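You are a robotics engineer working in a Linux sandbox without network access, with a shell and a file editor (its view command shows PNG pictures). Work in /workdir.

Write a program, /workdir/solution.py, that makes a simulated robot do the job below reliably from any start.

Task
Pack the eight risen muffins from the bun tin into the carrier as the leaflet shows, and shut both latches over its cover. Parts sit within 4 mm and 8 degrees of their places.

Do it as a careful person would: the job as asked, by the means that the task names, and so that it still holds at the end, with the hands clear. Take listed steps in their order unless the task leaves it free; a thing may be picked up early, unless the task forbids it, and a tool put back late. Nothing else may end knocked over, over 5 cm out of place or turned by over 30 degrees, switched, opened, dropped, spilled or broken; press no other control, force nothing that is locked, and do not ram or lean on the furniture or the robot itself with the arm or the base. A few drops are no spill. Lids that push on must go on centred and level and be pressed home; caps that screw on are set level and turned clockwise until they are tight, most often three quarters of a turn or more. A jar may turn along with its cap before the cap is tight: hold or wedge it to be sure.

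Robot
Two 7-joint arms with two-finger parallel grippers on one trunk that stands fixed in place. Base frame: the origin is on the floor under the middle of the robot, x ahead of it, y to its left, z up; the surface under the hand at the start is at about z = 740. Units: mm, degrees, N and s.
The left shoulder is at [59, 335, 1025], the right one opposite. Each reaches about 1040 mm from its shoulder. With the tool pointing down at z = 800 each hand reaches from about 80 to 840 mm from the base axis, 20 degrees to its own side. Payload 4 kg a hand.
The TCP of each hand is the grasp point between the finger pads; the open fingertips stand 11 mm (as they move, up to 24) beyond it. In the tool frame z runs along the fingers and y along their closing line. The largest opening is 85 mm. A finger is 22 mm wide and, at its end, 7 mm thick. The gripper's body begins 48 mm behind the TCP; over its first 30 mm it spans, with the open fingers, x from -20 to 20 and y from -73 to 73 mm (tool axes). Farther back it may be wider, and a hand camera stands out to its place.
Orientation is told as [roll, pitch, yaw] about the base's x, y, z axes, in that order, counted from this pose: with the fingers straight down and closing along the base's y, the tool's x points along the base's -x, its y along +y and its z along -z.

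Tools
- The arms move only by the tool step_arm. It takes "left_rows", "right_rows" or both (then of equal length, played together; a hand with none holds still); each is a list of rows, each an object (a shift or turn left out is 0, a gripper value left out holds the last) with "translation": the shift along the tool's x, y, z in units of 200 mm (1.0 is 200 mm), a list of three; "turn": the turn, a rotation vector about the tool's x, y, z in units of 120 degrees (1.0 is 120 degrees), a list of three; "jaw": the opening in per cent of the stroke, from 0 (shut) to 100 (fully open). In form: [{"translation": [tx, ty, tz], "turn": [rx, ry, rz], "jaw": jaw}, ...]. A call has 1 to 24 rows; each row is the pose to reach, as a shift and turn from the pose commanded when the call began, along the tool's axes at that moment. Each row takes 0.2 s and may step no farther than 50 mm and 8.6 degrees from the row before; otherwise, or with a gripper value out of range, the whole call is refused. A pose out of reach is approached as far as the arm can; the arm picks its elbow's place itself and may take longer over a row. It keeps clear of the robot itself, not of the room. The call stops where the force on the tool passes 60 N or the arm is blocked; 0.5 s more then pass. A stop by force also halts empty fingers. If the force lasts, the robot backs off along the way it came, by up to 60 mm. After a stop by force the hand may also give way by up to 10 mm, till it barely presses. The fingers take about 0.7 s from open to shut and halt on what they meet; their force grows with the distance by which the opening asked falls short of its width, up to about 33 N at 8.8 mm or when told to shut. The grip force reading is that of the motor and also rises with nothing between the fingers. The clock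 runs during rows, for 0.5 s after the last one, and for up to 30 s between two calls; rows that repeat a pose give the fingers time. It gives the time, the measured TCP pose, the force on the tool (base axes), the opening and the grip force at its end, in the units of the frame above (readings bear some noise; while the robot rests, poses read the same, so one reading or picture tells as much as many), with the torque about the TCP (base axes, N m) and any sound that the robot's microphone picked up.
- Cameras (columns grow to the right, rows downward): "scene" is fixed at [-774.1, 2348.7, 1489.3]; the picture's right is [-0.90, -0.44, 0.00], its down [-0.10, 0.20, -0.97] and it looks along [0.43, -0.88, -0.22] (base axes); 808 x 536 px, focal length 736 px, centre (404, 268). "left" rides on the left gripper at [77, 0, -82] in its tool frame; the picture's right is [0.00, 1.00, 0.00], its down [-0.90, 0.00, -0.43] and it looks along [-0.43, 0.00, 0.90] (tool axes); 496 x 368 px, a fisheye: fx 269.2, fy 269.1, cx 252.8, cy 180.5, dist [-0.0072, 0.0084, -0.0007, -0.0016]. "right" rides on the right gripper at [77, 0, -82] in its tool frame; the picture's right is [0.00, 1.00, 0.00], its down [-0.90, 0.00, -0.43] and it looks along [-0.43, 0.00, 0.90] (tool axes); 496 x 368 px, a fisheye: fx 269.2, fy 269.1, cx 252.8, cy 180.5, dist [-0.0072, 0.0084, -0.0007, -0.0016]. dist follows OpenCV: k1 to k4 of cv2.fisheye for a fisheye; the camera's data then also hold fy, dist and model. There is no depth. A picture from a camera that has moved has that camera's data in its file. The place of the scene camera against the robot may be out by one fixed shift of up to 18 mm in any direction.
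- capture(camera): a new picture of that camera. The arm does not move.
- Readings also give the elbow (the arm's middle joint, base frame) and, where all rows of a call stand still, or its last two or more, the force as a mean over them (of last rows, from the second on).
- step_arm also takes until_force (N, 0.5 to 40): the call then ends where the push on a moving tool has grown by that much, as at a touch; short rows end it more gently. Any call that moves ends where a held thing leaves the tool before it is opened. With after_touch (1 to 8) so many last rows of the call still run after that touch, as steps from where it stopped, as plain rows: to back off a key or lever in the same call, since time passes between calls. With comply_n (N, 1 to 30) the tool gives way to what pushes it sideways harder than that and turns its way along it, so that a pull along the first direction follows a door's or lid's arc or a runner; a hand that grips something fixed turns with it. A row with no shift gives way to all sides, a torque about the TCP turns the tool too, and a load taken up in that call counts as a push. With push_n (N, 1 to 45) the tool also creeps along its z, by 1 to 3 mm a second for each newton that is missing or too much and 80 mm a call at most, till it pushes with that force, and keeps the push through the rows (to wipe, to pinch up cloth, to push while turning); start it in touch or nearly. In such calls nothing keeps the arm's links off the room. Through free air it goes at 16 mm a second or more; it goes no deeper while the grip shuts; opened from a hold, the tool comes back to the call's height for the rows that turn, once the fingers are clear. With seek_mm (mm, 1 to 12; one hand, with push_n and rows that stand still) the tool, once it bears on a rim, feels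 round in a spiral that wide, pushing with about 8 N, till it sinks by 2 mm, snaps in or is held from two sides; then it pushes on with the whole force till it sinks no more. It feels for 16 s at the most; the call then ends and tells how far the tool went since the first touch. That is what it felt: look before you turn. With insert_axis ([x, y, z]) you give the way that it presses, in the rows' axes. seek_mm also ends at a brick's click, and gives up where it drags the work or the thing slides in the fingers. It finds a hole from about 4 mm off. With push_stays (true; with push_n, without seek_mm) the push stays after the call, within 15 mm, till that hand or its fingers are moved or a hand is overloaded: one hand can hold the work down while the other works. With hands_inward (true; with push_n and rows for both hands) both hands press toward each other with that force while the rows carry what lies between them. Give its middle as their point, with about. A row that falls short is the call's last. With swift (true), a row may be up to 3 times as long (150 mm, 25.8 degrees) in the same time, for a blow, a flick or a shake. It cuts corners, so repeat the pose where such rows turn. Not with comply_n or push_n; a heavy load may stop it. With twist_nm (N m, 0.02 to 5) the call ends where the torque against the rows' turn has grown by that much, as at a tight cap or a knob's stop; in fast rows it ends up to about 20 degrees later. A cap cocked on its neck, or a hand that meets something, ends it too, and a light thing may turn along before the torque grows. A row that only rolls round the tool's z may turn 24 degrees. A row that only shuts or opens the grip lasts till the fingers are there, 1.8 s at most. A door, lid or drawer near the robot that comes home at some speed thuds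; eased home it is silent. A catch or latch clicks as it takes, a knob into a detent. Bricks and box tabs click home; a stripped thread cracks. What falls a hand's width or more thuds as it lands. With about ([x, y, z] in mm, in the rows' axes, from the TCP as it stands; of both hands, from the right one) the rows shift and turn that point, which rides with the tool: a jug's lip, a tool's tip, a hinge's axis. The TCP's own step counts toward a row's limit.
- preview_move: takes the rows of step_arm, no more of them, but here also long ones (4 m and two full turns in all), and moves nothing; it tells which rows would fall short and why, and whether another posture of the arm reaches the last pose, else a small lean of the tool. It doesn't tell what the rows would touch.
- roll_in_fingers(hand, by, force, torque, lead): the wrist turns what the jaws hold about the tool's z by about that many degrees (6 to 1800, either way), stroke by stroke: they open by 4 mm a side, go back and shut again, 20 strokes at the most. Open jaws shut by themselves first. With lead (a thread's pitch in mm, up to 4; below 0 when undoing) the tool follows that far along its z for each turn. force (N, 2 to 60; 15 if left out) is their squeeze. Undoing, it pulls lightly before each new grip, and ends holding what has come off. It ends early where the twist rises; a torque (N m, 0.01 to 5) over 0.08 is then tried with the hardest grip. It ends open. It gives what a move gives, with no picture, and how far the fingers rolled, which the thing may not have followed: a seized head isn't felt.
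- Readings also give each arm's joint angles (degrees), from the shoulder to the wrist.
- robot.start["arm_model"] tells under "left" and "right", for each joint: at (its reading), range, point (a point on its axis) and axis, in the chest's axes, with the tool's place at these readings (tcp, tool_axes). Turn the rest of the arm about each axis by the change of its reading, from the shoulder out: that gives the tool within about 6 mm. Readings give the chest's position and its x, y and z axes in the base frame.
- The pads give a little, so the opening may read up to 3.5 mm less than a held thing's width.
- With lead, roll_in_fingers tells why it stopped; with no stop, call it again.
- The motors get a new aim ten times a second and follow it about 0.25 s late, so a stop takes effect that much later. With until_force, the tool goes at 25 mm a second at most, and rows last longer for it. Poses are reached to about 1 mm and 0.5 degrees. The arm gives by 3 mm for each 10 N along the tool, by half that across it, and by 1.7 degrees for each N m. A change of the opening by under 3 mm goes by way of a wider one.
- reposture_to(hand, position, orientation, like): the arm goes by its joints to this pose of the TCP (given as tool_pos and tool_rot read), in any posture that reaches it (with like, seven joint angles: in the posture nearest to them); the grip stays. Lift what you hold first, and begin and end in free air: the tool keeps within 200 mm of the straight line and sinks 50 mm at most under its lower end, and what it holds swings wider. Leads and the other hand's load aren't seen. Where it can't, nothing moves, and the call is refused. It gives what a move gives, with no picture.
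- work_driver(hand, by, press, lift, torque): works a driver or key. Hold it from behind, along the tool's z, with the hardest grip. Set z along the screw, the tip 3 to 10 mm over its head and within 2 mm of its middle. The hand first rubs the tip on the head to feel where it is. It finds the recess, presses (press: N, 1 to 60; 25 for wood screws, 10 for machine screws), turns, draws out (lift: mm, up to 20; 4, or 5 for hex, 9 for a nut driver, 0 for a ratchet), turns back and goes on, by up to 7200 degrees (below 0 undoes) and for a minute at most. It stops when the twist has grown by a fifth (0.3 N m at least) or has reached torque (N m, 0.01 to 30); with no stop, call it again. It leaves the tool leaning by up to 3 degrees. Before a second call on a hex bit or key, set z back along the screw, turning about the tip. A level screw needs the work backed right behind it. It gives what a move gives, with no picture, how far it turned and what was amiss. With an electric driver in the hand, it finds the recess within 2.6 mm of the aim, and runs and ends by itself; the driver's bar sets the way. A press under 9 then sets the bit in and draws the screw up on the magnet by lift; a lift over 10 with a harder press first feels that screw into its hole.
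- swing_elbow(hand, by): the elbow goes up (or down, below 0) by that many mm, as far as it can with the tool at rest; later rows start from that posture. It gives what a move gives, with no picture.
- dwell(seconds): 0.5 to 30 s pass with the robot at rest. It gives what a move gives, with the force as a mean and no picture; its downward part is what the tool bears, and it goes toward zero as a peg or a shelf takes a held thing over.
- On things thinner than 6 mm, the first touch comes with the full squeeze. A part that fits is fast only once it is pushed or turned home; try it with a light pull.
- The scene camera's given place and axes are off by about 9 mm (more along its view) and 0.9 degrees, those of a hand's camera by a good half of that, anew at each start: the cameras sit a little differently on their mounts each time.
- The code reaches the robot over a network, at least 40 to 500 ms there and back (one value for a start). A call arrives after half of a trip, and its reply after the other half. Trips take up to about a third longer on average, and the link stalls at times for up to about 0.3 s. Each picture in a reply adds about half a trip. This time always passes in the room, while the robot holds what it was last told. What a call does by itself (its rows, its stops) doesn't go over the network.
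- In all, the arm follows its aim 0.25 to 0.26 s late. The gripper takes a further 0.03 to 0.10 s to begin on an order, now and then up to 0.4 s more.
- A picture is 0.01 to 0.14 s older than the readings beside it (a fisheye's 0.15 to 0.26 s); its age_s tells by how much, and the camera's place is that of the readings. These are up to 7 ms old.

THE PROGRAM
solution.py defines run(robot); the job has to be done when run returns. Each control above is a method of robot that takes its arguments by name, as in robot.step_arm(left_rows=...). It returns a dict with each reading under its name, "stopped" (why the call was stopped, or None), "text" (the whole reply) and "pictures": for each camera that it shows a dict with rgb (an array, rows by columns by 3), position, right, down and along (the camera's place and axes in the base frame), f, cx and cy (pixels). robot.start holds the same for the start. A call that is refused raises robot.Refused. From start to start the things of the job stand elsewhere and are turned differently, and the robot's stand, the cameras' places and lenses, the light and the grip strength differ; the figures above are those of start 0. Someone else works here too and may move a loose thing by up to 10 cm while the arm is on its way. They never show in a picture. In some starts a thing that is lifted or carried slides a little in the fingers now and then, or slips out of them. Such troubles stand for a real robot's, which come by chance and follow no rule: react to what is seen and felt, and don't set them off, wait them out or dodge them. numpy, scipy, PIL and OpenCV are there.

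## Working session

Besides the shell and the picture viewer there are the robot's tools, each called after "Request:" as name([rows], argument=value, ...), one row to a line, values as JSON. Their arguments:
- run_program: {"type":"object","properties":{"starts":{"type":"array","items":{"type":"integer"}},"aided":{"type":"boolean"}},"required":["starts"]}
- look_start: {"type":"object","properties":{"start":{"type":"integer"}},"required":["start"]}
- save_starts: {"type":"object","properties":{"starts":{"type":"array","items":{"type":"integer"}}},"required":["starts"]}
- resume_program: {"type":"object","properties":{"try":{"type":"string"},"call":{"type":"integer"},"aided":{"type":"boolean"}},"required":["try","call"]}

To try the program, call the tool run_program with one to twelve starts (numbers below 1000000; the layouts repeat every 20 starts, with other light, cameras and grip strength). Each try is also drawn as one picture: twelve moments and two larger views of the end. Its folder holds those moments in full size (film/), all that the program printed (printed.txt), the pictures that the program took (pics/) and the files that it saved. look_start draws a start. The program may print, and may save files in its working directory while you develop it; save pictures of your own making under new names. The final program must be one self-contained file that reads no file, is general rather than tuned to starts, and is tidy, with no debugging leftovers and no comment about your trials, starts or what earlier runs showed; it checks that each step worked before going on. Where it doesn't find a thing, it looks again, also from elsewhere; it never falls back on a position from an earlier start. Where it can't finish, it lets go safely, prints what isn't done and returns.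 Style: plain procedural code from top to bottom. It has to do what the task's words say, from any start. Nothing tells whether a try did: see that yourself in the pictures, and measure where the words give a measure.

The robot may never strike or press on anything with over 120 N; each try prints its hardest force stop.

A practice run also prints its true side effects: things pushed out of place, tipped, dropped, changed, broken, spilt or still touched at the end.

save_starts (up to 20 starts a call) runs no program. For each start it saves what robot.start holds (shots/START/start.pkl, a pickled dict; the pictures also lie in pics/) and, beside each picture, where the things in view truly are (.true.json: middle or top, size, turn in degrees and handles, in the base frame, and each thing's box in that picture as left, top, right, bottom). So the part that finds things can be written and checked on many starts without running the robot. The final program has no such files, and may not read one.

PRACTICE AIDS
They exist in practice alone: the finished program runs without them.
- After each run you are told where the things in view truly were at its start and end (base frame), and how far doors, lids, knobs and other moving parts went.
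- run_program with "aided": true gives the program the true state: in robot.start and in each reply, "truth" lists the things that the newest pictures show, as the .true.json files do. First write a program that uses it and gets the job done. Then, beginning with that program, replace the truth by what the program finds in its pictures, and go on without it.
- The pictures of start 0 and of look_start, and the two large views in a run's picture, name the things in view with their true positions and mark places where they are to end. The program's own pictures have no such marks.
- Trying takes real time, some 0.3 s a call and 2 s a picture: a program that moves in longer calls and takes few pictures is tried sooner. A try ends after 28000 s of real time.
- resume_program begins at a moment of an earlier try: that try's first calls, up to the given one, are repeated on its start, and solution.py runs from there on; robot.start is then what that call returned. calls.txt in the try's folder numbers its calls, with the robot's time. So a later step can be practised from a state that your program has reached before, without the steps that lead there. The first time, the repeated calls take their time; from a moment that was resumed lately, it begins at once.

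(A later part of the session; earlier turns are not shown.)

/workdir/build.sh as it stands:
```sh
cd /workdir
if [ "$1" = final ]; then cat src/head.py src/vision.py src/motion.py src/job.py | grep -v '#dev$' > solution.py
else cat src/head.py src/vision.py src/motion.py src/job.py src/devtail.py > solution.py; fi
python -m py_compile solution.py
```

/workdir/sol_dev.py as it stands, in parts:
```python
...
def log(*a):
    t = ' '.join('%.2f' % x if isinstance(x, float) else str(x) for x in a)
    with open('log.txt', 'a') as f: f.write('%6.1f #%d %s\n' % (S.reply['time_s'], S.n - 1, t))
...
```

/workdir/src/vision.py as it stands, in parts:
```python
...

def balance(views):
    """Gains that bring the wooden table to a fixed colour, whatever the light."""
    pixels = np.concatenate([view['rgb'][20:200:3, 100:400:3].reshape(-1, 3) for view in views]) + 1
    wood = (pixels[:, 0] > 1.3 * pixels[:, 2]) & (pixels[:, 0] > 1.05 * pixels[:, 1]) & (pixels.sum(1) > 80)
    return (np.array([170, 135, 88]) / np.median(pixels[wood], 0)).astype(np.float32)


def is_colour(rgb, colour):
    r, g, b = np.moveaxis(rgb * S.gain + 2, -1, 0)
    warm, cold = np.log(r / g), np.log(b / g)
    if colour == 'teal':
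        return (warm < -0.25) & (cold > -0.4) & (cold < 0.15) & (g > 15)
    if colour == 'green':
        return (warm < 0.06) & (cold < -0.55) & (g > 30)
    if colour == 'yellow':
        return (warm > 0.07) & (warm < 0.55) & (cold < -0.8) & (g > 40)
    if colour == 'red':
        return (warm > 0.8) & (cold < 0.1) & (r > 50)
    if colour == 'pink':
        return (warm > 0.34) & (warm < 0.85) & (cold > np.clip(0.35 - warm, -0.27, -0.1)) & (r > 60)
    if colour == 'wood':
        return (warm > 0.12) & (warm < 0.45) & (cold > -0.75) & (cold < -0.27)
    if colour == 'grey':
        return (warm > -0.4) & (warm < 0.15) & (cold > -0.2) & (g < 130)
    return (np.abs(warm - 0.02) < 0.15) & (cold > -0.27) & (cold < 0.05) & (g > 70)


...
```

Request:
run_program(starts=[264,265,266,267,268,269,270,271,272,273,274,276])

```text
start 264: the program ran to its end; ended at 543 s after 303 calls; force stops 0; side effects: none; picture: runs/042_start264/film.png
truly, at the start (base frame, mm): carrier base middle [440.0, -133.0, 751.0], turned -97.0 degrees; flat deck middle [294.0, -423.0, 756.0], turned -82.0 degrees; legged deck middle [484.0, -374.0, 779.0], turned -86.0 degrees; small red muffin middle [297.0, 115.0, 759.0], turned -35.0 degrees; small yellow muffin middle [370.0, 188.0, 759.0], turned 40.0 degrees; small red muffin middle [527.0, 31.0, 756.0], turned 107.0 degrees; small yellow muffin middle [443.0, 115.0, 759.0], turned 106.0 degrees; small green muffin middle [387.0, 311.0, 756.0], turned 136.0 degrees; small pink muffin middle [276.0, 257.0, 756.0], turned -136.0 degrees; small green muffin middle [276.0, -240.0, 756.0], turned -166.0 degrees; small pink muffin middle [497.0, 251.0, 757.0], turned -133.0 degrees; carrier cover middle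 [354.0, -647.0, 801.0], turned 19.0 degrees; sunken muffin middle [370.0, 115.0, 755.0], turned 12.0 degrees; bun tin middle [370.0, 115.0, 748.0], turned -90.0 degrees; carrier left latch middle [454.0, -20.0, 755.0], turned to 65.0 degrees (shut 0.0, open 65.0); carrier right latch middle [426.0, -247.0, 755.0], turned to 65.0 degrees (shut 0.0, open 65.0)
truly, at the end (base frame, mm): carrier base middle [440.0, -134.0, 751.0], turned -97.0 degrees; flat deck middle [440.0, -134.0, 760.0], turned -7.0 degrees; legged deck middle [440.0, -134.0, 786.0], turned -7.0 degrees; small red muffin middle [474.0, -179.0, 763.0], turned -42.0 degrees; small yellow muffin middle [484.0, -100.0, 763.0], turned 3.0 degrees; small red muffin middle [406.0, -89.0, 763.0], turned 115.0 degrees; small yellow muffin middle [396.0, -169.0, 763.0], turned 98.0 degrees; small green muffin middle [475.0, -178.0, 812.0], turned 97.0 degrees; small pink muffin middle [484.0, -99.0, 812.0], turned 171.0 degrees; small green muffin middle [407.0, -89.0, 812.0], turned 171.0 degrees; small pink muffin middle [396.0, -168.0, 812.0], turned -154.0 degrees; carrier cover middle [440.0, -134.0, 817.0], turned 82.0 degrees; carrier right latch middle [427.0, -232.0, 763.0], turned to 0.1 degrees (shut 0.0, open 65.0); carrier left latch middle [453.0, -35.0, 763.0], turned to 0.0 degrees (shut 0.0, open 65.0); carrier leaflet middle [706.0, -164.0, 873.0], turned -88.0 degrees; folded blue t-shirt middle [542.0, 521.0, 771.0], turned -89.0 degrees
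truly, parts that move: carrier left latch turns from 0 (shut) to 65 (open) degrees: 65 at the start, 0 to 65 on the way, 0 at the end; carrier right latch turns from 0 (shut) to 65 (open) degrees: 65 at the start, 0.1 to 65 on the way, 0.1 at the end
Done: the muffins are packed and both latches are shut.

start 265: the program ran to its end; ended at 651 s after 301 calls; force stops 0; side effects: none; picture: runs/042_start265/film.png
truly, at the start (base frame, mm): carrier base middle [507.0, -204.0, 751.0], turned -59.0 degrees; flat deck middle [389.0, -518.0, 756.0], turned -102.0 degrees; legged deck middle [600.0, -526.0, 779.0], turned -99.0 degrees; small red muffin middle [443.0, 233.0, 756.0], turned -156.0 degrees; small yellow muffin middle [332.0, 251.0, 756.0], turned -123.0 degrees; small red muffin middle [493.0, -8.0, 759.0], turned 31.0 degrees; small yellow muffin middle [493.0, 65.0, 759.0], turned 106.0 degrees; small green muffin middle [347.0, 138.0, 759.0], turned -7.0 degrees; small pink muffin middle [347.0, -8.0, 759.0], turned 78.0 degrees; small green muffin middle [581.0, 74.0, 756.0], turned 49.0 degrees; small pink muffin middle [671.0, 201.0, 756.0], turned -77.0 degrees; carrier cover middle [383.0, -743.0, 801.0], turned 88.0 degrees; carrier left latch middle [448.0, -105.0, 755.0], turned to 65.0 degrees (shut 0.0, open 65.0); carrier right latch middle [566.0, -303.0, 755.0], turned to 65.0 degrees (shut 0.0, open 65.0); carrier leaflet middle [769.0, -172.0, 873.0], turned -89.0 degrees; sunken muffin middle [420.0, 65.0, 755.0], turned 12.0 degrees
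truly, at the end (base frame, mm): carrier base middle [507.0, -204.0, 751.0], turned -59.0 degrees; flat deck middle [507.0, -205.0, 760.0], turned -59.0 degrees; legged deck middle [507.0, -205.0, 786.0], turned -59.0 degrees; small red muffin middle [561.0, -218.0, 763.0], turned 159.0 degrees; small yellow muffin middle [520.0, -151.0, 763.0], turned -167.0 degrees; small red muffin middle [452.0, -191.0, 763.0], turned 18.0 degrees; small yellow muffin middle [493.0, -260.0, 763.0], turned 46.0 degrees; small green muffin middle [561.0, -219.0, 812.0], turned -50.0 degrees; small pink muffin middle [493.0, -259.0, 812.0], turned 48.0 degrees; small green muffin middle [452.0, -190.0, 812.0], turned 81.0 degrees; small pink muffin middle [520.0, -150.0, 812.0], turned -61.0 degrees; carrier cover middle [507.0, -205.0, 817.0], turned 121.0 degrees; carrier right latch middle [558.0, -289.0, 763.0], turned to 0.1 degrees (shut 0.0, open 65.0); carrier leaflet middle [769.0, -172.0, 873.0], turned -89.0 degrees; carrier left latch middle [456.0, -118.0, 763.0], turned to 0.0 degrees (shut 0.0, open 65.0)
truly, parts that move: carrier left latch turns from 0 (shut) to 65 (open) degrees: 65 at the start, 0 to 65 on the way, 0 at the end; carrier right latch turns from 0 (shut) to 65 (open) degrees: 65 at the start, 0.1 to 65 on the way, 0.1 at the end
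Done: the muffins are packed and both latches are shut.

start 266: the program ran to its end; ended at 831 s after 398 calls; force stops 0; side effects: none; picture: runs/042_start266/film.png
truly, at the start (base frame, mm): carrier base middle [451.0, -197.0, 751.0], turned -2.0 degrees; flat deck middle [289.0, -470.0, 756.0], turned -101.0 degrees; legged deck middle [491.0, -443.0, 779.0], turned -90.0 degrees; small red muffin middle [539.0, 105.0, 756.0], turned 141.0 degrees; small yellow muffin middle [542.0, 9.0, 756.0], turned 159.0 degrees; small red muffin middle [443.0, -8.0, 759.0], turned 31.0 degrees; small yellow muffin middle [443.0, 65.0, 759.0], turned 106.0 degrees; small green muffin middle [358.0, 230.0, 756.0], turned -81.0 degrees; small pink muffin middle [297.0, -8.0, 759.0], turned 78.0 degrees; small green muffin middle [370.0, -8.0, 759.0], turned 125.0 degrees; small pink muffin middle [264.0, -98.0, 756.0], turned -127.0 degrees; carrier cover middle [365.0, -704.0, 801.0], turned -112.0 degrees; carrier right latch middle [566.0, -201.0, 755.0], turned to 65.0 degrees (shut 0.0, open 65.0); carrier leaflet middle [705.0, -153.0, 873.0], turned -91.0 degrees; carrier left latch middle [337.0, -193.0, 755.0], turned to 65.0 degrees (shut 0.0, open 65.0); sunken muffin middle [370.0, 65.0, 755.0], turned 12.0 degrees
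truly, at the end (base frame, mm): carrier base middle [452.0, -197.0, 751.0], turned -2.0 degrees; flat deck middle [452.0, -197.0, 760.0], turned -2.0 degrees; legged deck middle [452.0, -197.0, 786.0], turned -92.0 degrees; small red muffin middle [411.0, -235.0, 763.0], turned 108.0 degrees; small yellow muffin middle [414.0, -155.0, 763.0], turned 143.0 degrees; small red muffin middle [494.0, -158.0, 763.0], turned 30.0 degrees; small yellow muffin middle [491.0, -238.0, 763.0], turned 101.0 degrees; small green muffin middle [411.0, -235.0, 812.0], turned -126.0 degrees; small pink muffin middle [490.0, -238.0, 812.0], turned 76.0 degrees; small green muffin middle [494.0, -159.0, 812.0], turned 97.0 degrees; small pink muffin middle [414.0, -155.0, 812.0], turned -146.0 degrees; carrier cover middle [451.0, -197.0, 817.0], turned -2.0 degrees; carrier left latch middle [353.0, -193.0, 763.0], turned to 0.1 degrees (shut 0.0, open 65.0); carrier right latch middle [551.0, -200.0, 763.0], turned to 0.0 degrees (shut 0.0, open 65.0); carrier leaflet middle [705.0, -153.0, 873.0], turned -91.0 degrees; sunken muffin middle [370.0, 65.0, 755.0], turned 12.0 degrees
truly, parts that move: carrier right latch turns from 0 (shut) to 65 (open) degrees: 65 at the start, 0 to 65 on the way, 0 at the end; carrier left latch turns from 0 (shut) to 65 (open) degrees: 65 at the start, 0.1 to 65 on the way, 0.1 at the end
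cover: lost from the fingers
Not seated yet: cover
cover: lost from the fingers
Not seated yet: cover
Done: the muffins are packed and both latches are shut.

start 267: the program ran to its end; ended at 553 s after 299 calls; force stops 0; side effects: none; picture: runs/042_start267/film.png
truly, at the start (base frame, mm): carrier base middle [349.0, -271.0, 751.0], turned 18.0 degrees; flat deck middle [311.0, -511.0, 756.0], turned -92.0 degrees; legged deck middle [488.0, -504.0, 779.0], turned -93.0 degrees; small red muffin middle [483.0, 184.0, 756.0], turned -83.0 degrees; small yellow muffin middle [535.0, -46.0, 756.0], turned 79.0 degrees; small red muffin middle [443.0, -58.0, 759.0], turned 31.0 degrees; small yellow muffin middle [403.0, 208.0, 756.0], turned -176.0 degrees; small green muffin middle [311.0, 167.0, 756.0], turned 60.0 degrees; small pink muffin middle [297.0, -58.0, 759.0], turned 78.0 degrees; small green muffin middle [370.0, -58.0, 759.0], turned 125.0 degrees; small pink muffin middle [638.0, 17.0, 756.0], turned 7.0 degrees; carrier cover middle [417.0, -746.0, 801.0], turned 114.0 degrees; carrier right latch middle [458.0, -236.0, 755.0], turned to 65.0 degrees (shut 0.0, open 65.0); carrier leaflet middle [712.0, -377.0, 873.0], turned -89.0 degrees; folded blue t-shirt middle [542.0, 421.0, 771.0], turned -89.0 degrees; sunken muffin middle [370.0, 15.0, 755.0], turned 12.0 degrees
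truly, at the end (base frame, mm): carrier base middle [347.0, -272.0, 751.0], turned 18.0 degrees; flat deck middle [347.0, -273.0, 760.0], turned -72.0 degrees; legged deck middle [347.0, -273.0, 786.0], turned -72.0 degrees; small red muffin middle [321.0, -323.0, 763.0], turned -145.0 degrees; small yellow muffin middle [297.0, -247.0, 763.0], turned 97.0 degrees; small red muffin middle [373.0, -223.0, 763.0], turned 50.0 degrees; small yellow muffin middle [397.0, -298.0, 763.0], turned 142.0 degrees; small green muffin middle [321.0, -323.0, 812.0], turned 18.0 degrees; small pink muffin middle [297.0, -247.0, 812.0], turned 96.0 degrees; small green muffin middle [373.0, -222.0, 812.0], turned 97.0 degrees; small pink muffin middle [397.0, -298.0, 812.0], turned -19.0 degrees; carrier cover middle [347.0, -272.0, 817.0], turned -162.0 degrees; carrier left latch middle [252.0, -303.0, 763.0], turned to 0.1 degrees (shut 0.0, open 65.0); carrier right latch middle [441.0, -241.0, 763.0], turned to 0.0 degrees (shut 0.0, open 65.0); folded blue t-shirt middle [542.0, 421.0, 771.0], turned -89.0 degrees
truly, parts that move: carrier right latch turns from 0 (shut) to 65 (open) degrees: 65 at the start, 0 to 65 on the way, 0 at the end; carrier left latch turns from 0 (shut) to 65 (open) degrees: 65 at the start, 0.1 to 65 on the way, 0.1 at the end
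Done: the muffins are packed and both latches are shut.

start 268: the program ran to its end; ended at 505 s after 300 calls; force stops 0; side effects: none; picture: runs/042_start268/film.png
truly, at the start (base frame, mm): carrier base middle [490.0, -117.0, 751.0], turned -96.0 degrees; flat deck middle [353.0, -359.0, 756.0], turned -9.0 degrees; legged deck middle [560.0, -353.0, 779.0], turned -102.0 degrees; small red muffin middle [347.0, 165.0, 759.0], turned -35.0 degrees; small yellow muffin middle [549.0, 329.0, 756.0], turned -145.0 degrees; small red muffin middle [316.0, -23.0, 756.0], turned -173.0 degrees; small yellow muffin middle [493.0, 165.0, 759.0], turned 106.0 degrees; small green muffin middle [347.0, 238.0, 759.0], turned -7.0 degrees; small pink muffin middle [327.0, 346.0, 756.0], turned 22.0 degrees; small green muffin middle [420.0, 92.0, 759.0], turned 125.0 degrees; small pink muffin middle [674.0, 182.0, 756.0], turned 159.0 degrees; carrier cover middle [503.0, -636.0, 801.0], turned -165.0 degrees; sunken muffin middle [420.0, 165.0, 755.0], turned 12.0 degrees; bun tin middle [420.0, 165.0, 748.0], turned -90.0 degrees; carrier right latch middle [479.0, -231.0, 755.0], turned to 65.0 degrees (shut 0.0, open 65.0); carrier left latch middle [501.0, -3.0, 755.0], turned to 65.0 degrees (shut 0.0, open 65.0)
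truly, at the end (base frame, mm): carrier base middle [490.0, -116.0, 751.0], turned -96.0 degrees; flat deck middle [490.0, -117.0, 760.0], turned -6.0 degrees; legged deck middle [490.0, -117.0, 786.0], turned -96.0 degrees; small red muffin middle [526.0, -161.0, 763.0], turned -41.0 degrees; small yellow muffin middle [534.0, -81.0, 763.0], turned 180.0 degrees; small red muffin middle [454.0, -73.0, 763.0], turned 165.0 degrees; small yellow muffin middle [446.0, -153.0, 763.0], turned 100.0 degrees; small green muffin middle [525.0, -161.0, 812.0], turned -58.0 degrees; small pink muffin middle [534.0, -81.0, 812.0], turned -14.0 degrees; small green muffin middle [454.0, -73.0, 812.0], turned 103.0 degrees; small pink muffin middle [446.0, -153.0, 812.0], turned -176.0 degrees; carrier cover middle [490.0, -117.0, 817.0], turned -96.0 degrees; carrier right latch middle [480.0, -215.0, 763.0], turned to -0.0 degrees (shut 0.0, open 65.0); carrier left latch middle [500.0, -17.0, 763.0], turned to 0.0 degrees (shut 0.0, open 65.0); carrier leaflet middle [765.0, -108.0, 873.0], turned -90.0 degrees; folded blue t-shirt middle [592.0, 571.0, 771.0], turned -89.0 degrees
truly, parts that move: carrier right latch turns from 0 (shut) to 65 (open) degrees: 65 at the start, -0 to 65 on the way, -0 at the end; carrier left latch turns from 0 (shut) to 65 (open) degrees: 65 at the start, 0 to 65 on the way, 0 at the end
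Done: the muffins are packed and both latches are shut.

start 269: the program ran to its end; ended at 569 s after 331 calls; force stops 0; side effects: none; picture: runs/042_start269/film.png
truly, at the start (base frame, mm): carrier base middle [462.0, -164.0, 751.0], turned -98.0 degrees; flat deck middle [290.0, -395.0, 756.0], turned -87.0 degrees; legged deck middle [502.0, -384.0, 779.0], turned -93.0 degrees; small red muffin middle [297.0, 115.0, 759.0], turned -35.0 degrees; small yellow muffin middle [354.0, 313.0, 756.0], turned -89.0 degrees; small red muffin middle [297.0, -83.0, 756.0], turned 73.0 degrees; small yellow muffin middle [530.0, 67.0, 756.0], turned 86.0 degrees; small green muffin middle [297.0, 188.0, 759.0], turned -7.0 degrees; small pink muffin middle [249.0, 282.0, 756.0], turned -23.0 degrees; small green muffin middle [370.0, 42.0, 759.0], turned 125.0 degrees; small pink muffin middle [543.0, 167.0, 756.0], turned -160.0 degrees; carrier cover middle [415.0, -593.0, 801.0], turned -177.0 degrees; carrier right latch middle [447.0, -278.0, 755.0], turned to 65.0 degrees (shut 0.0, open 65.0); sunken muffin middle [370.0, 115.0, 755.0], turned 12.0 degrees; bun tin middle [370.0, 115.0, 748.0], turned -90.0 degrees; carrier left latch middle [477.0, -51.0, 755.0], turned to 65.0 degrees (shut 0.0, open 65.0)
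truly, at the end (base frame, mm): carrier base middle [463.0, -162.0, 751.0], turned -98.0 degrees; flat deck middle [462.0, -162.0, 760.0], turned -8.0 degrees; legged deck middle [462.0, -163.0, 786.0], turned -98.0 degrees; small red muffin middle [495.0, -207.0, 763.0], turned -41.0 degrees; small yellow muffin middle [507.0, -128.0, 763.0], turned -127.0 degrees; small red muffin middle [428.0, -117.0, 763.0], turned 50.0 degrees; small yellow muffin middle [417.0, -196.0, 763.0], turned 94.0 degrees; small green muffin middle [496.0, -207.0, 812.0], turned -60.0 degrees; small pink muffin middle [506.0, -129.0, 812.0], turned -76.0 degrees; small green muffin middle [428.0, -118.0, 812.0], turned 102.0 degrees; small pink muffin middle [418.0, -197.0, 812.0], turned 178.0 degrees; carrier cover middle [463.0, -162.0, 817.0], turned -98.0 degrees; carrier right latch middle [449.0, -261.0, 763.0], turned to 0.1 degrees (shut 0.0, open 65.0); carrier left latch middle [476.0, -64.0, 763.0], turned to 0.0 degrees (shut 0.0, open 65.0); carrier leaflet middle [695.0, -64.0, 873.0], turned -89.0 degrees; folded blue t-shirt middle [542.0, 521.0, 771.0], turned -89.0 degrees
truly, parts that move: carrier right latch turns from 0 (shut) to 65 (open) degrees: 65 at the start, 0.1 to 65 on the way, 0.1 at the end; carrier left latch turns from 0 (shut) to 65 (open) degrees: 65 at the start, 0 to 65 on the way, 0 at the end
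flat deck: not gripped
Not seated yet: flat deck
Done: the muffins are packed and both latches are shut.

start 270: the program ran to its end; ended at 514 s after 301 calls; force stops 0; side effects: none; picture: runs/042_start270/film.png
truly, at the start (base frame, mm): carrier base middle [369.0, -121.0, 751.0], turned 93.0 degrees; flat deck middle [345.0, -379.0, 756.0], turned -87.0 degrees; legged deck middle [540.0, -382.0, 779.0], turned 95.0 degrees; small red muffin middle [312.0, 283.0, 756.0], turned 17.0 degrees; small yellow muffin middle [412.0, 283.0, 756.0], turned 122.0 degrees; small red muffin middle [635.0, 66.0, 756.0], turned -27.0 degrees; small yellow muffin middle [593.0, -94.0, 756.0], turned 8.0 degrees; small green muffin middle [587.0, 204.0, 756.0], turned -163.0 degrees; small pink muffin middle [347.0, 42.0, 759.0], turned 78.0 degrees; small green muffin middle [420.0, 42.0, 759.0], turned 125.0 degrees; small pink muffin middle [503.0, 298.0, 756.0], turned -69.0 degrees; carrier cover middle [493.0, -654.0, 801.0], turned 44.0 degrees; carrier left latch middle [374.0, -235.0, 755.0], turned to 65.0 degrees (shut 0.0, open 65.0); sunken muffin middle [420.0, 115.0, 755.0], turned 12.0 degrees; bun tin middle [420.0, 115.0, 748.0], turned -90.0 degrees; carrier leaflet middle [757.0, -218.0, 873.0], turned -93.0 degrees
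truly, at the end (base frame, mm): carrier base middle [369.0, -119.0, 751.0], turned 93.0 degrees; flat deck middle [370.0, -119.0, 760.0], turned 3.0 degrees; legged deck middle [370.0, -120.0, 786.0], turned -178.0 degrees; small red muffin middle [412.0, -158.0, 763.0], turned -25.0 degrees; small yellow muffin middle [409.0, -78.0, 763.0], turned 95.0 degrees; small red muffin middle [328.0, -81.0, 763.0], turned -24.0 degrees; small yellow muffin middle [332.0, -161.0, 763.0], turned 11.0 degrees; small green muffin middle [411.0, -158.0, 812.0], turned -176.0 degrees; small pink muffin middle [332.0, -160.0, 812.0], turned -8.0 degrees; small green muffin middle [328.0, -82.0, 812.0], turned 112.0 degrees; small pink muffin middle [409.0, -78.0, 812.0], turned -97.0 degrees; carrier cover middle [370.0, -120.0, 817.0], turned 93.0 degrees; carrier left latch middle [374.0, -218.0, 763.0], turned to 0.1 degrees (shut 0.0, open 65.0); carrier right latch middle [365.0, -20.0, 763.0], turned to 0.0 degrees (shut 0.0, open 65.0); sunken muffin middle [420.0, 115.0, 755.0], turned 12.0 degrees; bun tin middle [420.0, 115.0, 748.0], turned -90.0 degrees
truly, parts that move: carrier left latch turns from 0 (shut) to 65 (open) degrees: 65 at the start, 0.1 to 65 on the way, 0.1 at the end; carrier right latch turns from 0 (shut) to 65 (open) degrees: 59.6 at the start, 0 to 59.7 on the way, 0 at the end
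Done: the muffins are packed and both latches are shut.

start 271: the program ran to its end; ended at 651 s after 367 calls; force stops 0; side effects: none; picture: runs/042_start271/film.png
truly, at the start (base frame, mm): carrier base middle [432.0, -122.0, 751.0], turned 84.0 degrees; flat deck middle [335.0, -353.0, 756.0], turned -88.0 degrees; legged deck middle [536.0, -345.0, 779.0], turned -89.0 degrees; small red muffin middle [347.0, 165.0, 759.0], turned -35.0 degrees; small yellow muffin middle [464.0, 350.0, 756.0], turned 40.0 degrees; small red muffin middle [614.0, 141.0, 756.0], turned -11.0 degrees; small yellow muffin middle [493.0, 165.0, 759.0], turned 106.0 degrees; small green muffin middle [285.0, 346.0, 756.0], turned 153.0 degrees; small pink muffin middle [347.0, 92.0, 759.0], turned 78.0 degrees; small green muffin middle [575.0, 44.0, 756.0], turned 71.0 degrees; small pink muffin middle [591.0, 241.0, 756.0], turned 158.0 degrees; carrier cover middle [514.0, -593.0, 801.0], turned 123.0 degrees; carrier right latch middle [444.0, -8.0, 755.0], turned to 65.0 degrees (shut 0.0, open 65.0); carrier left latch middle [420.0, -236.0, 755.0], turned to 65.0 degrees (shut 0.0, open 65.0); sunken muffin middle [420.0, 165.0, 755.0], turned 12.0 degrees; bun tin middle [420.0, 165.0, 748.0], turned -90.0 degrees
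truly, at the end (base frame, mm): carrier base middle [432.0, -122.0, 751.0], turned 84.0 degrees; flat deck middle [433.0, -122.0, 760.0], turned -6.0 degrees; legged deck middle [433.0, -123.0, 786.0], turned -6.0 degrees; small red muffin middle [397.0, -79.0, 763.0], turned -41.0 degrees; small yellow muffin middle [476.0, -87.0, 763.0], turned 19.0 degrees; small red muffin middle [468.0, -167.0, 763.0], turned -24.0 degrees; small yellow muffin middle [389.0, -158.0, 763.0], turned 100.0 degrees; small green muffin middle [469.0, -166.0, 812.0], turned 101.0 degrees; small pink muffin middle [389.0, -158.0, 812.0], turned 42.0 degrees; small green muffin middle [398.0, -79.0, 812.0], turned 79.0 degrees; small pink muffin middle [477.0, -87.0, 812.0], turned 138.0 degrees; carrier cover middle [433.0, -121.0, 817.0], turned -96.0 degrees; carrier left latch middle [421.0, -220.0, 763.0], turned to 0.1 degrees (shut 0.0, open 65.0); carrier right latch middle [443.0, -23.0, 763.0], turned to 0.0 degrees (shut 0.0, open 65.0); carrier leaflet middle [770.0, -137.0, 873.0], turned -97.0 degrees; folded blue t-shirt middle [592.0, 571.0, 771.0], turned -89.0 degrees
truly, parts that move: carrier right latch turns from 0 (shut) to 65 (open) degrees: 65 at the start, 0 to 65 on the way, 0 at the end; carrier left latch turns from 0 (shut) to 65 (open) degrees: 65 at the start, 0.1 to 65 on the way, 0.1 at the end
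Not seated yet: red
cover: not gripped
Not seated yet: cover
Done: the muffins are packed and both latches are shut.

start 272: the program ran to its end; ended at 543 s after 299 calls; force stops 0; side effects: none; picture: runs/042_start272/film.png
truly, at the start (base frame, mm): carrier base middle [471.0, -267.0, 751.0], turned 28.0 degrees; flat deck middle [411.0, -506.0, 756.0], turned -93.0 degrees; legged deck middle [592.0, -503.0, 779.0], turned -90.0 degrees; small red muffin middle [448.0, 188.0, 756.0], turned -66.0 degrees; small yellow muffin middle [340.0, 211.0, 756.0], turned -125.0 degrees; small red muffin middle [682.0, 77.0, 756.0], turned 61.0 degrees; small yellow muffin middle [630.0, -36.0, 756.0], turned 20.0 degrees; small green muffin middle [397.0, 88.0, 759.0], turned -7.0 degrees; small pink muffin middle [397.0, -58.0, 759.0], turned 78.0 degrees; small green muffin middle [470.0, -58.0, 759.0], turned 125.0 degrees; small pink muffin middle [665.0, 169.0, 756.0], turned -53.0 degrees; carrier cover middle [458.0, -733.0, 801.0], turned 28.0 degrees; carrier right latch middle [572.0, -213.0, 755.0], turned to 65.0 degrees (shut 0.0, open 65.0); sunken muffin middle [470.0, 15.0, 755.0], turned 12.0 degrees; bun tin middle [470.0, 15.0, 748.0], turned -90.0 degrees; carrier left latch middle [370.0, -322.0, 755.0], turned to 65.0 degrees (shut 0.0, open 65.0)
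truly, at the end (base frame, mm): carrier base middle [472.0, -267.0, 751.0], turned 28.0 degrees; flat deck middle [472.0, -268.0, 760.0], turned -62.0 degrees; legged deck middle [472.0, -267.0, 786.0], turned -62.0 degrees; small red muffin middle [455.0, -321.0, 763.0], turned -114.0 degrees; small yellow muffin middle [526.0, -284.0, 763.0], turned -171.0 degrees; small red muffin middle [489.0, -213.0, 763.0], turned 73.0 degrees; small yellow muffin middle [418.0, -250.0, 763.0], turned 3.0 degrees; small green muffin middle [456.0, -321.0, 812.0], turned -53.0 degrees; small pink muffin middle [419.0, -251.0, 812.0], turned 45.0 degrees; small green muffin middle [489.0, -213.0, 812.0], turned 107.0 degrees; small pink muffin middle [527.0, -284.0, 812.0], turned -99.0 degrees; carrier cover middle [472.0, -267.0, 817.0], turned 28.0 degrees; carrier left latch middle [384.0, -314.0, 763.0], turned to 0.1 degrees (shut 0.0, open 65.0); carrier right latch middle [560.0, -220.0, 763.0], turned to 0.0 degrees (shut 0.0, open 65.0)
truly, parts that move: carrier right latch turns from 0 (shut) to 65 (open) degrees: 65 at the start, 0 to 65 on the way, 0 at the end; carrier left latch turns from 0 (shut) to 65 (open) degrees: 65 at the start, 0.1 to 65 on the way, 0.1 at the end
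Done: the muffins are packed and both latches are shut.

start 273: the program ran to its end; ended at 902 s after 460 calls; force stops 0; side effects: none; picture: runs/042_start273/film.png
truly, at the start (base frame, mm): carrier base middle [443.0, -123.0, 751.0], turned -103.0 degrees; flat deck middle [300.0, -363.0, 756.0], turned -89.0 degrees; legged deck middle [505.0, -403.0, 779.0], turned -10.0 degrees; small red muffin middle [297.0, 165.0, 759.0], turned -35.0 degrees; small yellow muffin middle [278.0, 20.0, 756.0], turned -89.0 degrees; small red muffin middle [577.0, 202.0, 756.0], turned 4.0 degrees; small yellow muffin middle [530.0, 58.0, 756.0], turned -55.0 degrees; small green muffin middle [352.0, 336.0, 756.0], turned 178.0 degrees; small pink muffin middle [271.0, -57.0, 756.0], turned 172.0 degrees; small green muffin middle [370.0, 92.0, 759.0], turned 125.0 degrees; small pink muffin middle [529.0, 325.0, 756.0], turned -152.0 degrees; carrier cover middle [375.0, -637.0, 801.0], turned -108.0 degrees; sunken muffin middle [370.0, 165.0, 755.0], turned 12.0 degrees; carrier right latch middle [418.0, -234.0, 755.0], turned to 65.0 degrees (shut 0.0, open 65.0); bun tin middle [370.0, 165.0, 748.0], turned -90.0 degrees; carrier leaflet middle [713.0, -194.0, 873.0], turned -89.0 degrees
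truly, at the end (base frame, mm): carrier base middle [444.0, -122.0, 751.0], turned -103.0 degrees; flat deck middle [444.0, -122.0, 760.0], turned -13.0 degrees; legged deck middle [445.0, -122.0, 786.0], turned 77.0 degrees; small red muffin middle [416.0, -75.0, 763.0], turned -64.0 degrees; small yellow muffin middle [397.0, -153.0, 763.0], turned -132.0 degrees; small red muffin middle [475.0, -169.0, 763.0], turned -24.0 degrees; small yellow muffin middle [492.0, -92.0, 763.0], turned -52.0 degrees; small green muffin middle [475.0, -170.0, 812.0], turned 154.0 degrees; small pink muffin middle [397.0, -152.0, 812.0], turned 143.0 degrees; small green muffin middle [415.0, -75.0, 812.0], turned 96.0 degrees; small pink muffin middle [492.0, -92.0, 812.0], turned 109.0 degrees; carrier cover middle [444.0, -122.0, 817.0], turned -103.0 degrees; carrier right latch middle [422.0, -218.0, 763.0], turned to 0.1 degrees (shut 0.0, open 65.0); carrier left latch middle [466.0, -25.0, 763.0], turned to 0.0 degrees (shut 0.0, open 65.0); carrier leaflet middle [713.0, -194.0, 873.0], turned -89.0 degrees; folded blue t-shirt middle [542.0, 571.0, 771.0], turned -89.0 degrees
truly, parts that move: carrier right latch turns from 0 (shut) to 65 (open) degrees: 65 at the start, 0.1 to 65 on the way, 0.1 at the end; carrier left latch turns from 0 (shut) to 65 (open) degrees: 65 at the start, 0 to 65 on the way, 0 at the end
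green: not gripped
Not seated yet: pink, green
green: to be set back
Not seated yet: pink, green
Done: the muffins are packed and both latches are shut.

start 274: the program ran to its end; ended at 579 s after 342 calls; force stops 0; side effects: none; picture: runs/042_start274/film.png
truly, at the start (base frame, mm): carrier base middle [408.0, -246.0, 751.0], turned -87.0 degrees; flat deck middle [341.0, -489.0, 756.0], turned -91.0 degrees; legged deck middle [533.0, -486.0, 779.0], turned -95.0 degrees; small red muffin middle [412.0, 207.0, 756.0], turned 104.0 degrees; small yellow muffin middle [420.0, 88.0, 759.0], turned 40.0 degrees; small red muffin middle [598.0, 38.0, 756.0], turned -59.0 degrees; small yellow muffin middle [493.0, 15.0, 759.0], turned 106.0 degrees; small green muffin middle [347.0, 88.0, 759.0], turned -7.0 degrees; small pink muffin middle [576.0, -91.0, 756.0], turned -103.0 degrees; small green muffin middle [420.0, -58.0, 759.0], turned 125.0 degrees; small pink muffin middle [582.0, 182.0, 756.0], turned 136.0 degrees; carrier cover middle [458.0, -732.0, 801.0], turned 58.0 degrees; sunken muffin middle [420.0, 15.0, 755.0], turned 12.0 degrees; bun tin middle [420.0, 15.0, 748.0], turned -90.0 degrees; carrier right latch middle [413.0, -361.0, 755.0], turned to 65.0 degrees (shut 0.0, open 65.0); carrier left latch middle [402.0, -132.0, 755.0], turned to 65.0 degrees (shut 0.0, open 65.0)
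truly, at the end (base frame, mm): carrier base middle [408.0, -247.0, 751.0], turned -87.0 degrees; flat deck middle [408.0, -248.0, 760.0], turned -87.0 degrees; legged deck middle [408.0, -249.0, 786.0], turned -87.0 degrees; small red muffin middle [450.0, -285.0, 763.0], turned 60.0 degrees; small yellow muffin middle [445.0, -206.0, 763.0], turned 42.0 degrees; small red muffin middle [365.0, -211.0, 763.0], turned -71.0 degrees; small yellow muffin middle [370.0, -290.0, 763.0], turned 109.0 degrees; small green muffin middle [449.0, -287.0, 812.0], turned -49.0 degrees; small pink muffin middle [371.0, -291.0, 812.0], turned -85.0 degrees; small green muffin middle [366.0, -211.0, 812.0], turned 112.0 degrees; small pink muffin middle [445.0, -207.0, 812.0], turned 126.0 degrees; carrier cover middle [408.0, -247.0, 817.0], turned 93.0 degrees; carrier right latch middle [413.0, -347.0, 763.0], turned to 0.1 degrees (shut 0.0, open 65.0); carrier left latch middle [403.0, -148.0, 763.0], turned to 0.0 degrees (shut 0.0, open 65.0); carrier leaflet middle [750.0, -257.0, 873.0], turned -89.0 degrees; sunken muffin middle [420.0, 15.0, 755.0], turned 12.0 degrees
truly, parts that move: carrier right latch turns from 0 (shut) to 65 (open) degrees: 65 at the start, 0.1 to 65 on the way, 0.1 at the end; carrier left latch turns from 0 (shut) to 65 (open) degrees: 65 at the start, 0 to 65 on the way, 0 at the end
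legged deck: lost from the fingers
Not seated yet: legged deck
Done: the muffins are packed and both latches are shut.

start 276: the program ran to its end; ended at 968 s after 297 calls; force stops 0; side effects: none; picture: runs/042_start276/film.png
truly, at the start (base frame, mm): carrier base middle [456.0, -141.0, 751.0], turned 179.0 degrees; flat deck middle [280.0, -365.0, 756.0], turned -90.0 degrees; legged deck middle [478.0, -355.0, 779.0], turned -90.0 degrees; small red muffin middle [541.0, 72.0, 756.0], turned -107.0 degrees; small yellow muffin middle [370.0, 238.0, 759.0], turned 40.0 degrees; small red muffin middle [450.0, 12.0, 756.0], turned -26.0 degrees; small yellow muffin middle [272.0, -63.0, 756.0], turned 0.0 degrees; small green muffin middle [523.0, 163.0, 756.0], turned 6.0 degrees; small pink muffin middle [269.0, 24.0, 756.0], turned 107.0 degrees; small green muffin middle [326.0, 348.0, 756.0], turned 69.0 degrees; small pink muffin middle [509.0, 323.0, 756.0], turned 25.0 degrees; carrier cover middle [400.0, -598.0, 801.0], turned 31.0 degrees; sunken muffin middle [370.0, 165.0, 755.0], turned 12.0 degrees; carrier left latch middle [570.0, -142.0, 755.0], turned to 65.0 degrees (shut 0.0, open 65.0); carrier leaflet middle [718.0, -160.0, 873.0], turned -93.0 degrees; bun tin middle [370.0, 165.0, 748.0], turned -90.0 degrees
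truly, at the end (base frame, mm): carrier base middle [456.0, -141.0, 751.0], turned 179.0 degrees; flat deck middle [280.0, -365.0, 756.0], turned -90.0 degrees; legged deck middle [478.0, -355.0, 779.0], turned -90.0 degrees; small red muffin middle [541.0, 72.0, 756.0], turned -107.0 degrees; small yellow muffin middle [370.0, 238.0, 759.0], turned 40.0 degrees; small red muffin middle [450.0, 12.0, 756.0], turned -26.0 degrees; small yellow muffin middle [272.0, -63.0, 756.0], turned 0.0 degrees; small green muffin middle [523.0, 163.0, 756.0], turned 6.0 degrees; small pink muffin middle [269.0, 24.0, 756.0], turned 107.0 degrees; small green muffin middle [326.0, 348.0, 756.0], turned 69.0 degrees; small pink muffin middle [509.0, 323.0, 756.0], turned 25.0 degrees; carrier cover middle [400.0, -598.0, 801.0], turned 31.0 degrees; carrier right latch middle [341.0, -139.0, 755.0], turned to 65.0 degrees (shut 0.0, open 65.0); carrier left latch middle [570.0, -142.0, 755.0], turned to 65.0 degrees (shut 0.0, open 65.0); carrier leaflet middle [718.0, -160.0, 873.0], turned -93.0 degrees; sunken muffin middle [370.0, 165.0, 755.0], turned 12.0 degrees
truly, parts that move: carrier left latch turns from 0 (shut) to 65 (open) degrees: 65 at the start, 65 to 65 on the way, 65 at the end; carrier right latch turns from 0 (shut) to 65 (open) degrees: 65 at the start, 65 to 65 on the way, 65 at the end
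Not seated yet: flat deck
Not seated yet: flat deck
Not seated yet: flat deck
Not seated yet: flat deck
Not seated yet: flat deck
Not seated yet: flat deck
Not seated yet: flat deck
Not seated yet: flat deck
Not seated yet: flat deck
Not seated yet: flat deck
Stopped (could not seat: flat deck). Not done: flat deck, lower muffins, legged deck, upper muffins, cover, latches.
```

```bash
cd /workdir; ls runs/042_start276/pics/*right.png | head -14; cat $(ls runs/042_start276/pics/*right.json | sed -n 5p); python - <<'EOF'
import cv2,glob,numpy as np
F=sorted(glob.glob('runs/042_start276/pics/*right.png'))
print(len(F))
I=[cv2.imread(f) for f in F[1:7]]
cv2.imwrite('v/a.png',np.vstack([np.hstack(I[:3]),np.hstack(I[3:])]))
EOF
```

```text
runs/042_start276/pics/000_right.png
runs/042_start276/pics/006_right.png
runs/042_start276/pics/010_right.png
runs/042_start276/pics/014_right.png
runs/042_start276/pics/018_right.png
runs/042_start276/pics/022_right.png
runs/042_start276/pics/026_right.png
runs/042_start276/pics/035_right.png
runs/042_start276/pics/039_right.png
runs/042_start276/pics/043_right.png
runs/042_start276/pics/047_right.png
runs/042_start276/pics/051_right.png
runs/042_start276/pics/055_right.png
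runs/042_start276/pics/059_right.png
{"position": [392.0, -327.4, 1201.1], "right": [0.0023, -1.0, 0.0019], "down": [-0.992, -0.002, 0.1262], "along": [-0.1262, -0.0022, -0.992], "f": 269.2, "cx": 252.8, "cy": 180.5, "fy": 269.1, "dist": [-0.0072, 0.0084, -0.0007, -0.0016], "model": "fisheye", "age_s": 0.175}91
```

View /workdir/v/a.png

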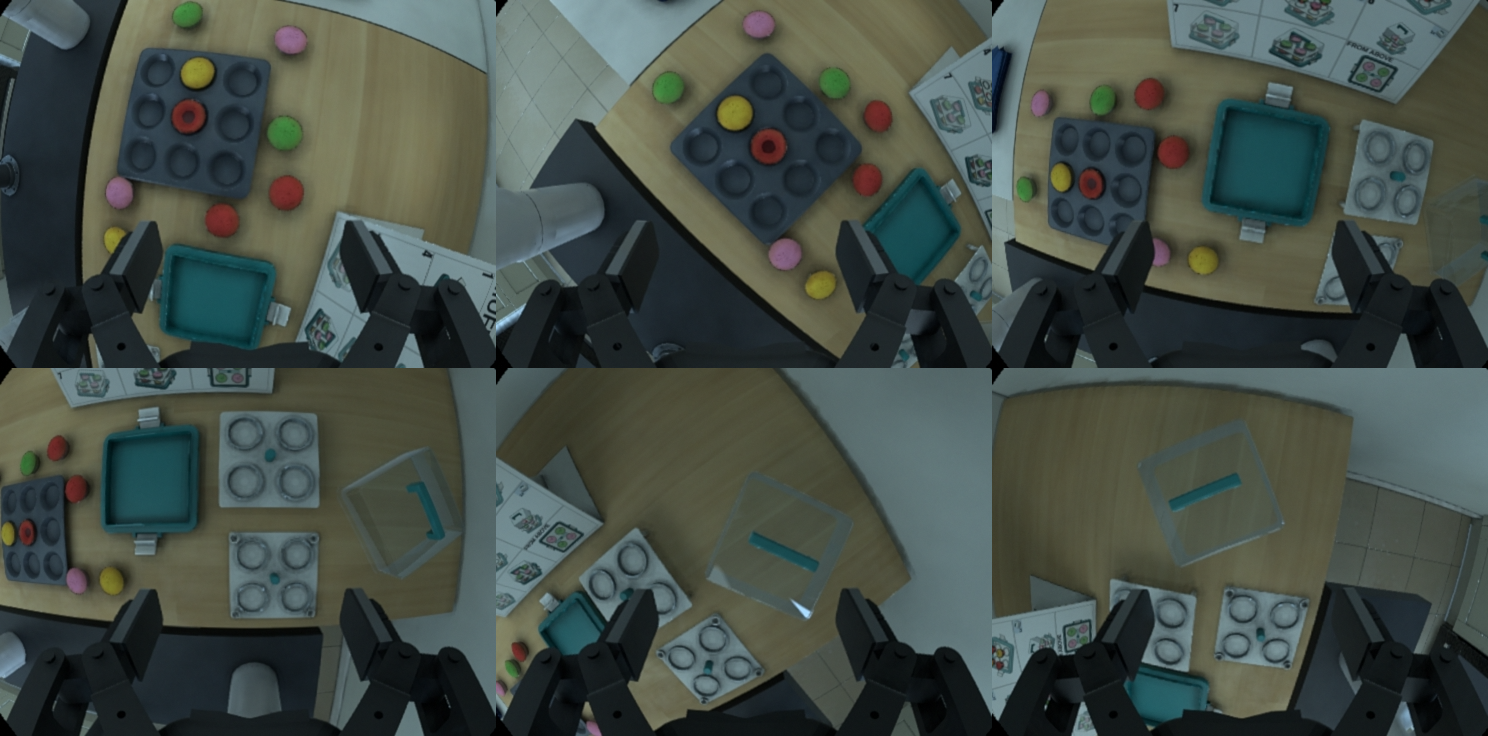

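```bash
cd /workdir; ls shots | wc -l; ls shots | sort -n | tr '\n' ' ' | cut -c1-900; cat > t39.py <<'EOF'
import cv2,glob,numpy as np,re
np.set_printoptions(precision=2,suppress=True)
def old(I):
    p=np.concatenate([v[20:200:3,100:400:3].reshape(-1,3) for v in I])+1
    w=(p[:,0]>1.3*p[:,2])&(p[:,0]>1.05*p[:,1])&(p.sum(1)>80)
    return np.median(p[w],0),w.mean()
def new(I):
    p=np.concatenate([v[20:200:3,100:400:3].reshape(-1,3) for v in I])+1
    warmth=np.log(p[:,0]/p[:,2])
    w=np.abs(warmth-np.percentile(warmth,75))<0.2
    return np.median(p[w],0),w.mean()
if __name__=='__main__':
  R=[]
  for d in sorted(glob.glob('runs/0[234]*_start*')):
    F=sorted(glob.glob(d+'/pics/*right.png'))[1:7]
    if len(F)<6 or int(d[5:8])<20: continue
    I=[cv2.imread(f)[...,::-1].astype(np.float32) for f in F]
    o,n=old(I),new(I); R.append((np.abs(np.log(o[0]/n[0])).max(),d[5:],o,n))
  print(len(R))
  for r in sorted(R,key=lambda r:-r[0])[:8]: print('%.2f'%r[0],r[1],r[2][0],'%.2f'%r[2][1],r[3][0],'%.2f'%r[3][1])
  N=np.array([r[3][0] for r in R]); print('g',np.percentile(N[:,1],[0,5,50,95,100]),'r/g',np.percentile(N[:,0]/N[:,1],[0,5,50,95,100]),'b/g',np.percentile(N[:,2]/N[:,1],[0,5,50,95,100]),'share',np.percentile([r[3][1] for r in R],[0,5,50,100]))
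EOF
python t39.py
```

```text
20
0 1 2 3 4 5 6 7 8 9 10 11 12 13 14 15 16 17 18 19 
142
0.67 042_start276 [99. 43. 40.] 0.02 [82. 84. 65.] 0.57
0.11 024_start141 [117.  90.  58.] 0.80 [113.  85.  52.] 0.53
0.07 036_start262 [106.  92.  65.] 0.49 [99. 90. 65.] 0.52
0.06 040_start255 [104.  82.  55.] 0.66 [104.  82.  52.] 0.51
0.04 031_start225 [94. 77. 52.] 0.56 [93. 80. 54.] 0.51
0.04 021_start103 [110.  85.  54.] 0.76 [109.  83.  52.] 0.57
0.04 036_start255 [104.  82.  54.] 0.66 [103.  82.  52.] 0.51
0.04 029_start217 [110.  85.  57.] 0.69 [111.  85.  55.] 0.54
g [ 68.    72.1   88.5  107.95 123.  ] r/g [0.98 1.13 1.21 1.29 1.33] b/g [0.61 0.63 0.67 0.73 0.77] share [0.46 0.5  0.55 0.6 ]
```

```bash
cd /workdir; python - <<'EOF'
p='src/vision.py'; s=open(p).read()
a=s[s.index("def balance(views):"):s.index("def is_colour(")]
b='''def balance(views):
    """Gains that bring the wooden table, the warmer half of what is seen, to a fixed colour in any light."""
    pixels = np.concatenate([view['rgb'][20:200:3, 100:400:3].reshape(-1, 3) for view in views]) + 1
    warmth = np.log(pixels[:, 0] / pixels[:, 2])
    wood = np.abs(warmth - np.percentile(warmth, 75)) < 0.2
    return (np.array([170, 135, 88]) / np.median(pixels[wood], 0)).astype(np.float32)


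'''
open(p,'w').write(s.replace(a,b))
EOF
sh build.sh
```

```text
(no output)
```

Request:
save_starts(starts=[1000,1001,1002,1003,1004,1005,1006,1007,1008,1009,1010,1011,1012,1013,1014,1015,1016,1017,1018,1019])

```text
shots/1000: start.pkl, pics/000_scene.true.json, pics/000_right.true.json, pics/000_left.true.json
shots/1001: start.pkl, pics/000_scene.true.json, pics/000_right.true.json, pics/000_left.true.json
shots/1002: start.pkl, pics/000_scene.true.json, pics/000_right.true.json, pics/000_left.true.json
shots/1003: start.pkl, pics/000_scene.true.json, pics/000_right.true.json, pics/000_left.true.json
shots/1004: start.pkl, pics/000_scene.true.json, pics/000_right.true.json, pics/000_left.true.json
shots/1005: start.pkl, pics/000_scene.true.json, pics/000_right.true.json, pics/000_left.true.json
shots/1006: start.pkl, pics/000_scene.true.json, pics/000_right.true.json, pics/000_left.true.json
shots/1007: start.pkl, pics/000_scene.true.json, pics/000_right.true.json, pics/000_left.true.json
shots/1008: start.pkl, pics/000_scene.true.json, pics/000_right.true.json, pics/000_left.true.json
shots/1009: start.pkl, pics/000_scene.true.json, pics/000_right.true.json, pics/000_left.true.json
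shots/1010: start.pkl, pics/000_scene.true.json, pics/000_right.true.json, pics/000_left.true.json
shots/1011: start.pkl, pics/000_scene.true.json, pics/000_right.true.json, pics/000_left.true.json
shots/1012: start.pkl, pics/000_scene.true.json, pics/000_right.true.json, pics/000_left.true.json
shots/1013: start.pkl, pics/000_scene.true.json, pics/000_right.true.json, pics/000_left.true.json
shots/1014: start.pkl, pics/000_scene.true.json, pics/000_right.true.json, pics/000_left.true.json
shots/1015: start.pkl, pics/000_scene.true.json, pics/000_right.true.json, pics/000_left.true.json
shots/1016: start.pkl, pics/000_scene.true.json, pics/000_right.true.json, pics/000_left.true.json
shots/1017: start.pkl, pics/000_scene.true.json, pics/000_right.true.json, pics/000_left.true.json
shots/1018: start.pkl, pics/000_scene.true.json, pics/000_right.true.json, pics/000_left.true.json
shots/1019: start.pkl, pics/000_scene.true.json, pics/000_right.true.json, pics/000_left.true.json
```

```bash
cd /workdir && ls && wc -l src/*.py solution.py && cat build.sh && ls shots | tr '\n' ' '
```

```text
__pycache__
ba.py
build.sh
c1.py
dev.py
ev.py
ev2.py
final_036.py
final_042.py
kin.py
lib0.py
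lint.py
mont.py
mounts.pkl
pics
proto.py
proto_lib.py
runs
shots
sol_016.py
sol_017.py
sol_020.py
sol_021.py
sol_026.py
sol_031.py
sol_034.py
sol_dev.py
solution.py
src
src_029
src_old
start0
summ.py
t1.py
t10.py
t11.py
t12.py
t13.py
t14.py
t15.py
t16.py
t17.py
t18.py
t19.py
t2.py
t20.py
t21.py
t22.py
t23.py
t24.py
t25.py
t26.py
t27.py
t28.py
t29.py
t3.py
t30.py
t31.py
t32.py
t33.py
t34.py
t35.py
t36.py
t37.py
t38.py
t39.py
t4.py
t5.py
t6.py
t7.py
t8.py
t9.py
up.py
v
vis0.py
    41 src/collect.py
    32 src/devtail.py
    88 src/head.py
    26 src/inject.py
    34 src/inject2.py
    12 src/inject3.py
   604 src/job.py
   225 src/motion.py
    25 src/rp.py
    30 src/stress.py
    21 src/stress2.py
   293 src/vision.py
  1242 solution.py
  2673 total
cd /workdir
if [ "$1" = final ]; then cat src/head.py src/vision.py src/motion.py src/job.py | grep -v '#dev$' > solution.py
else cat src/head.py src/vision.py src/motion.py src/job.py src/devtail.py > solution.py; fi
python -m py_compile solution.py
0 1 10 1000 1001 1002 1003 1004 1005 1006 1007 1008 1009 1010 1011 1012 1013 1014 1015 1016 1017 1018 1019 11 12 13 14 15 16 17 18 19 2 3 4 5 6 7 8 9 
```

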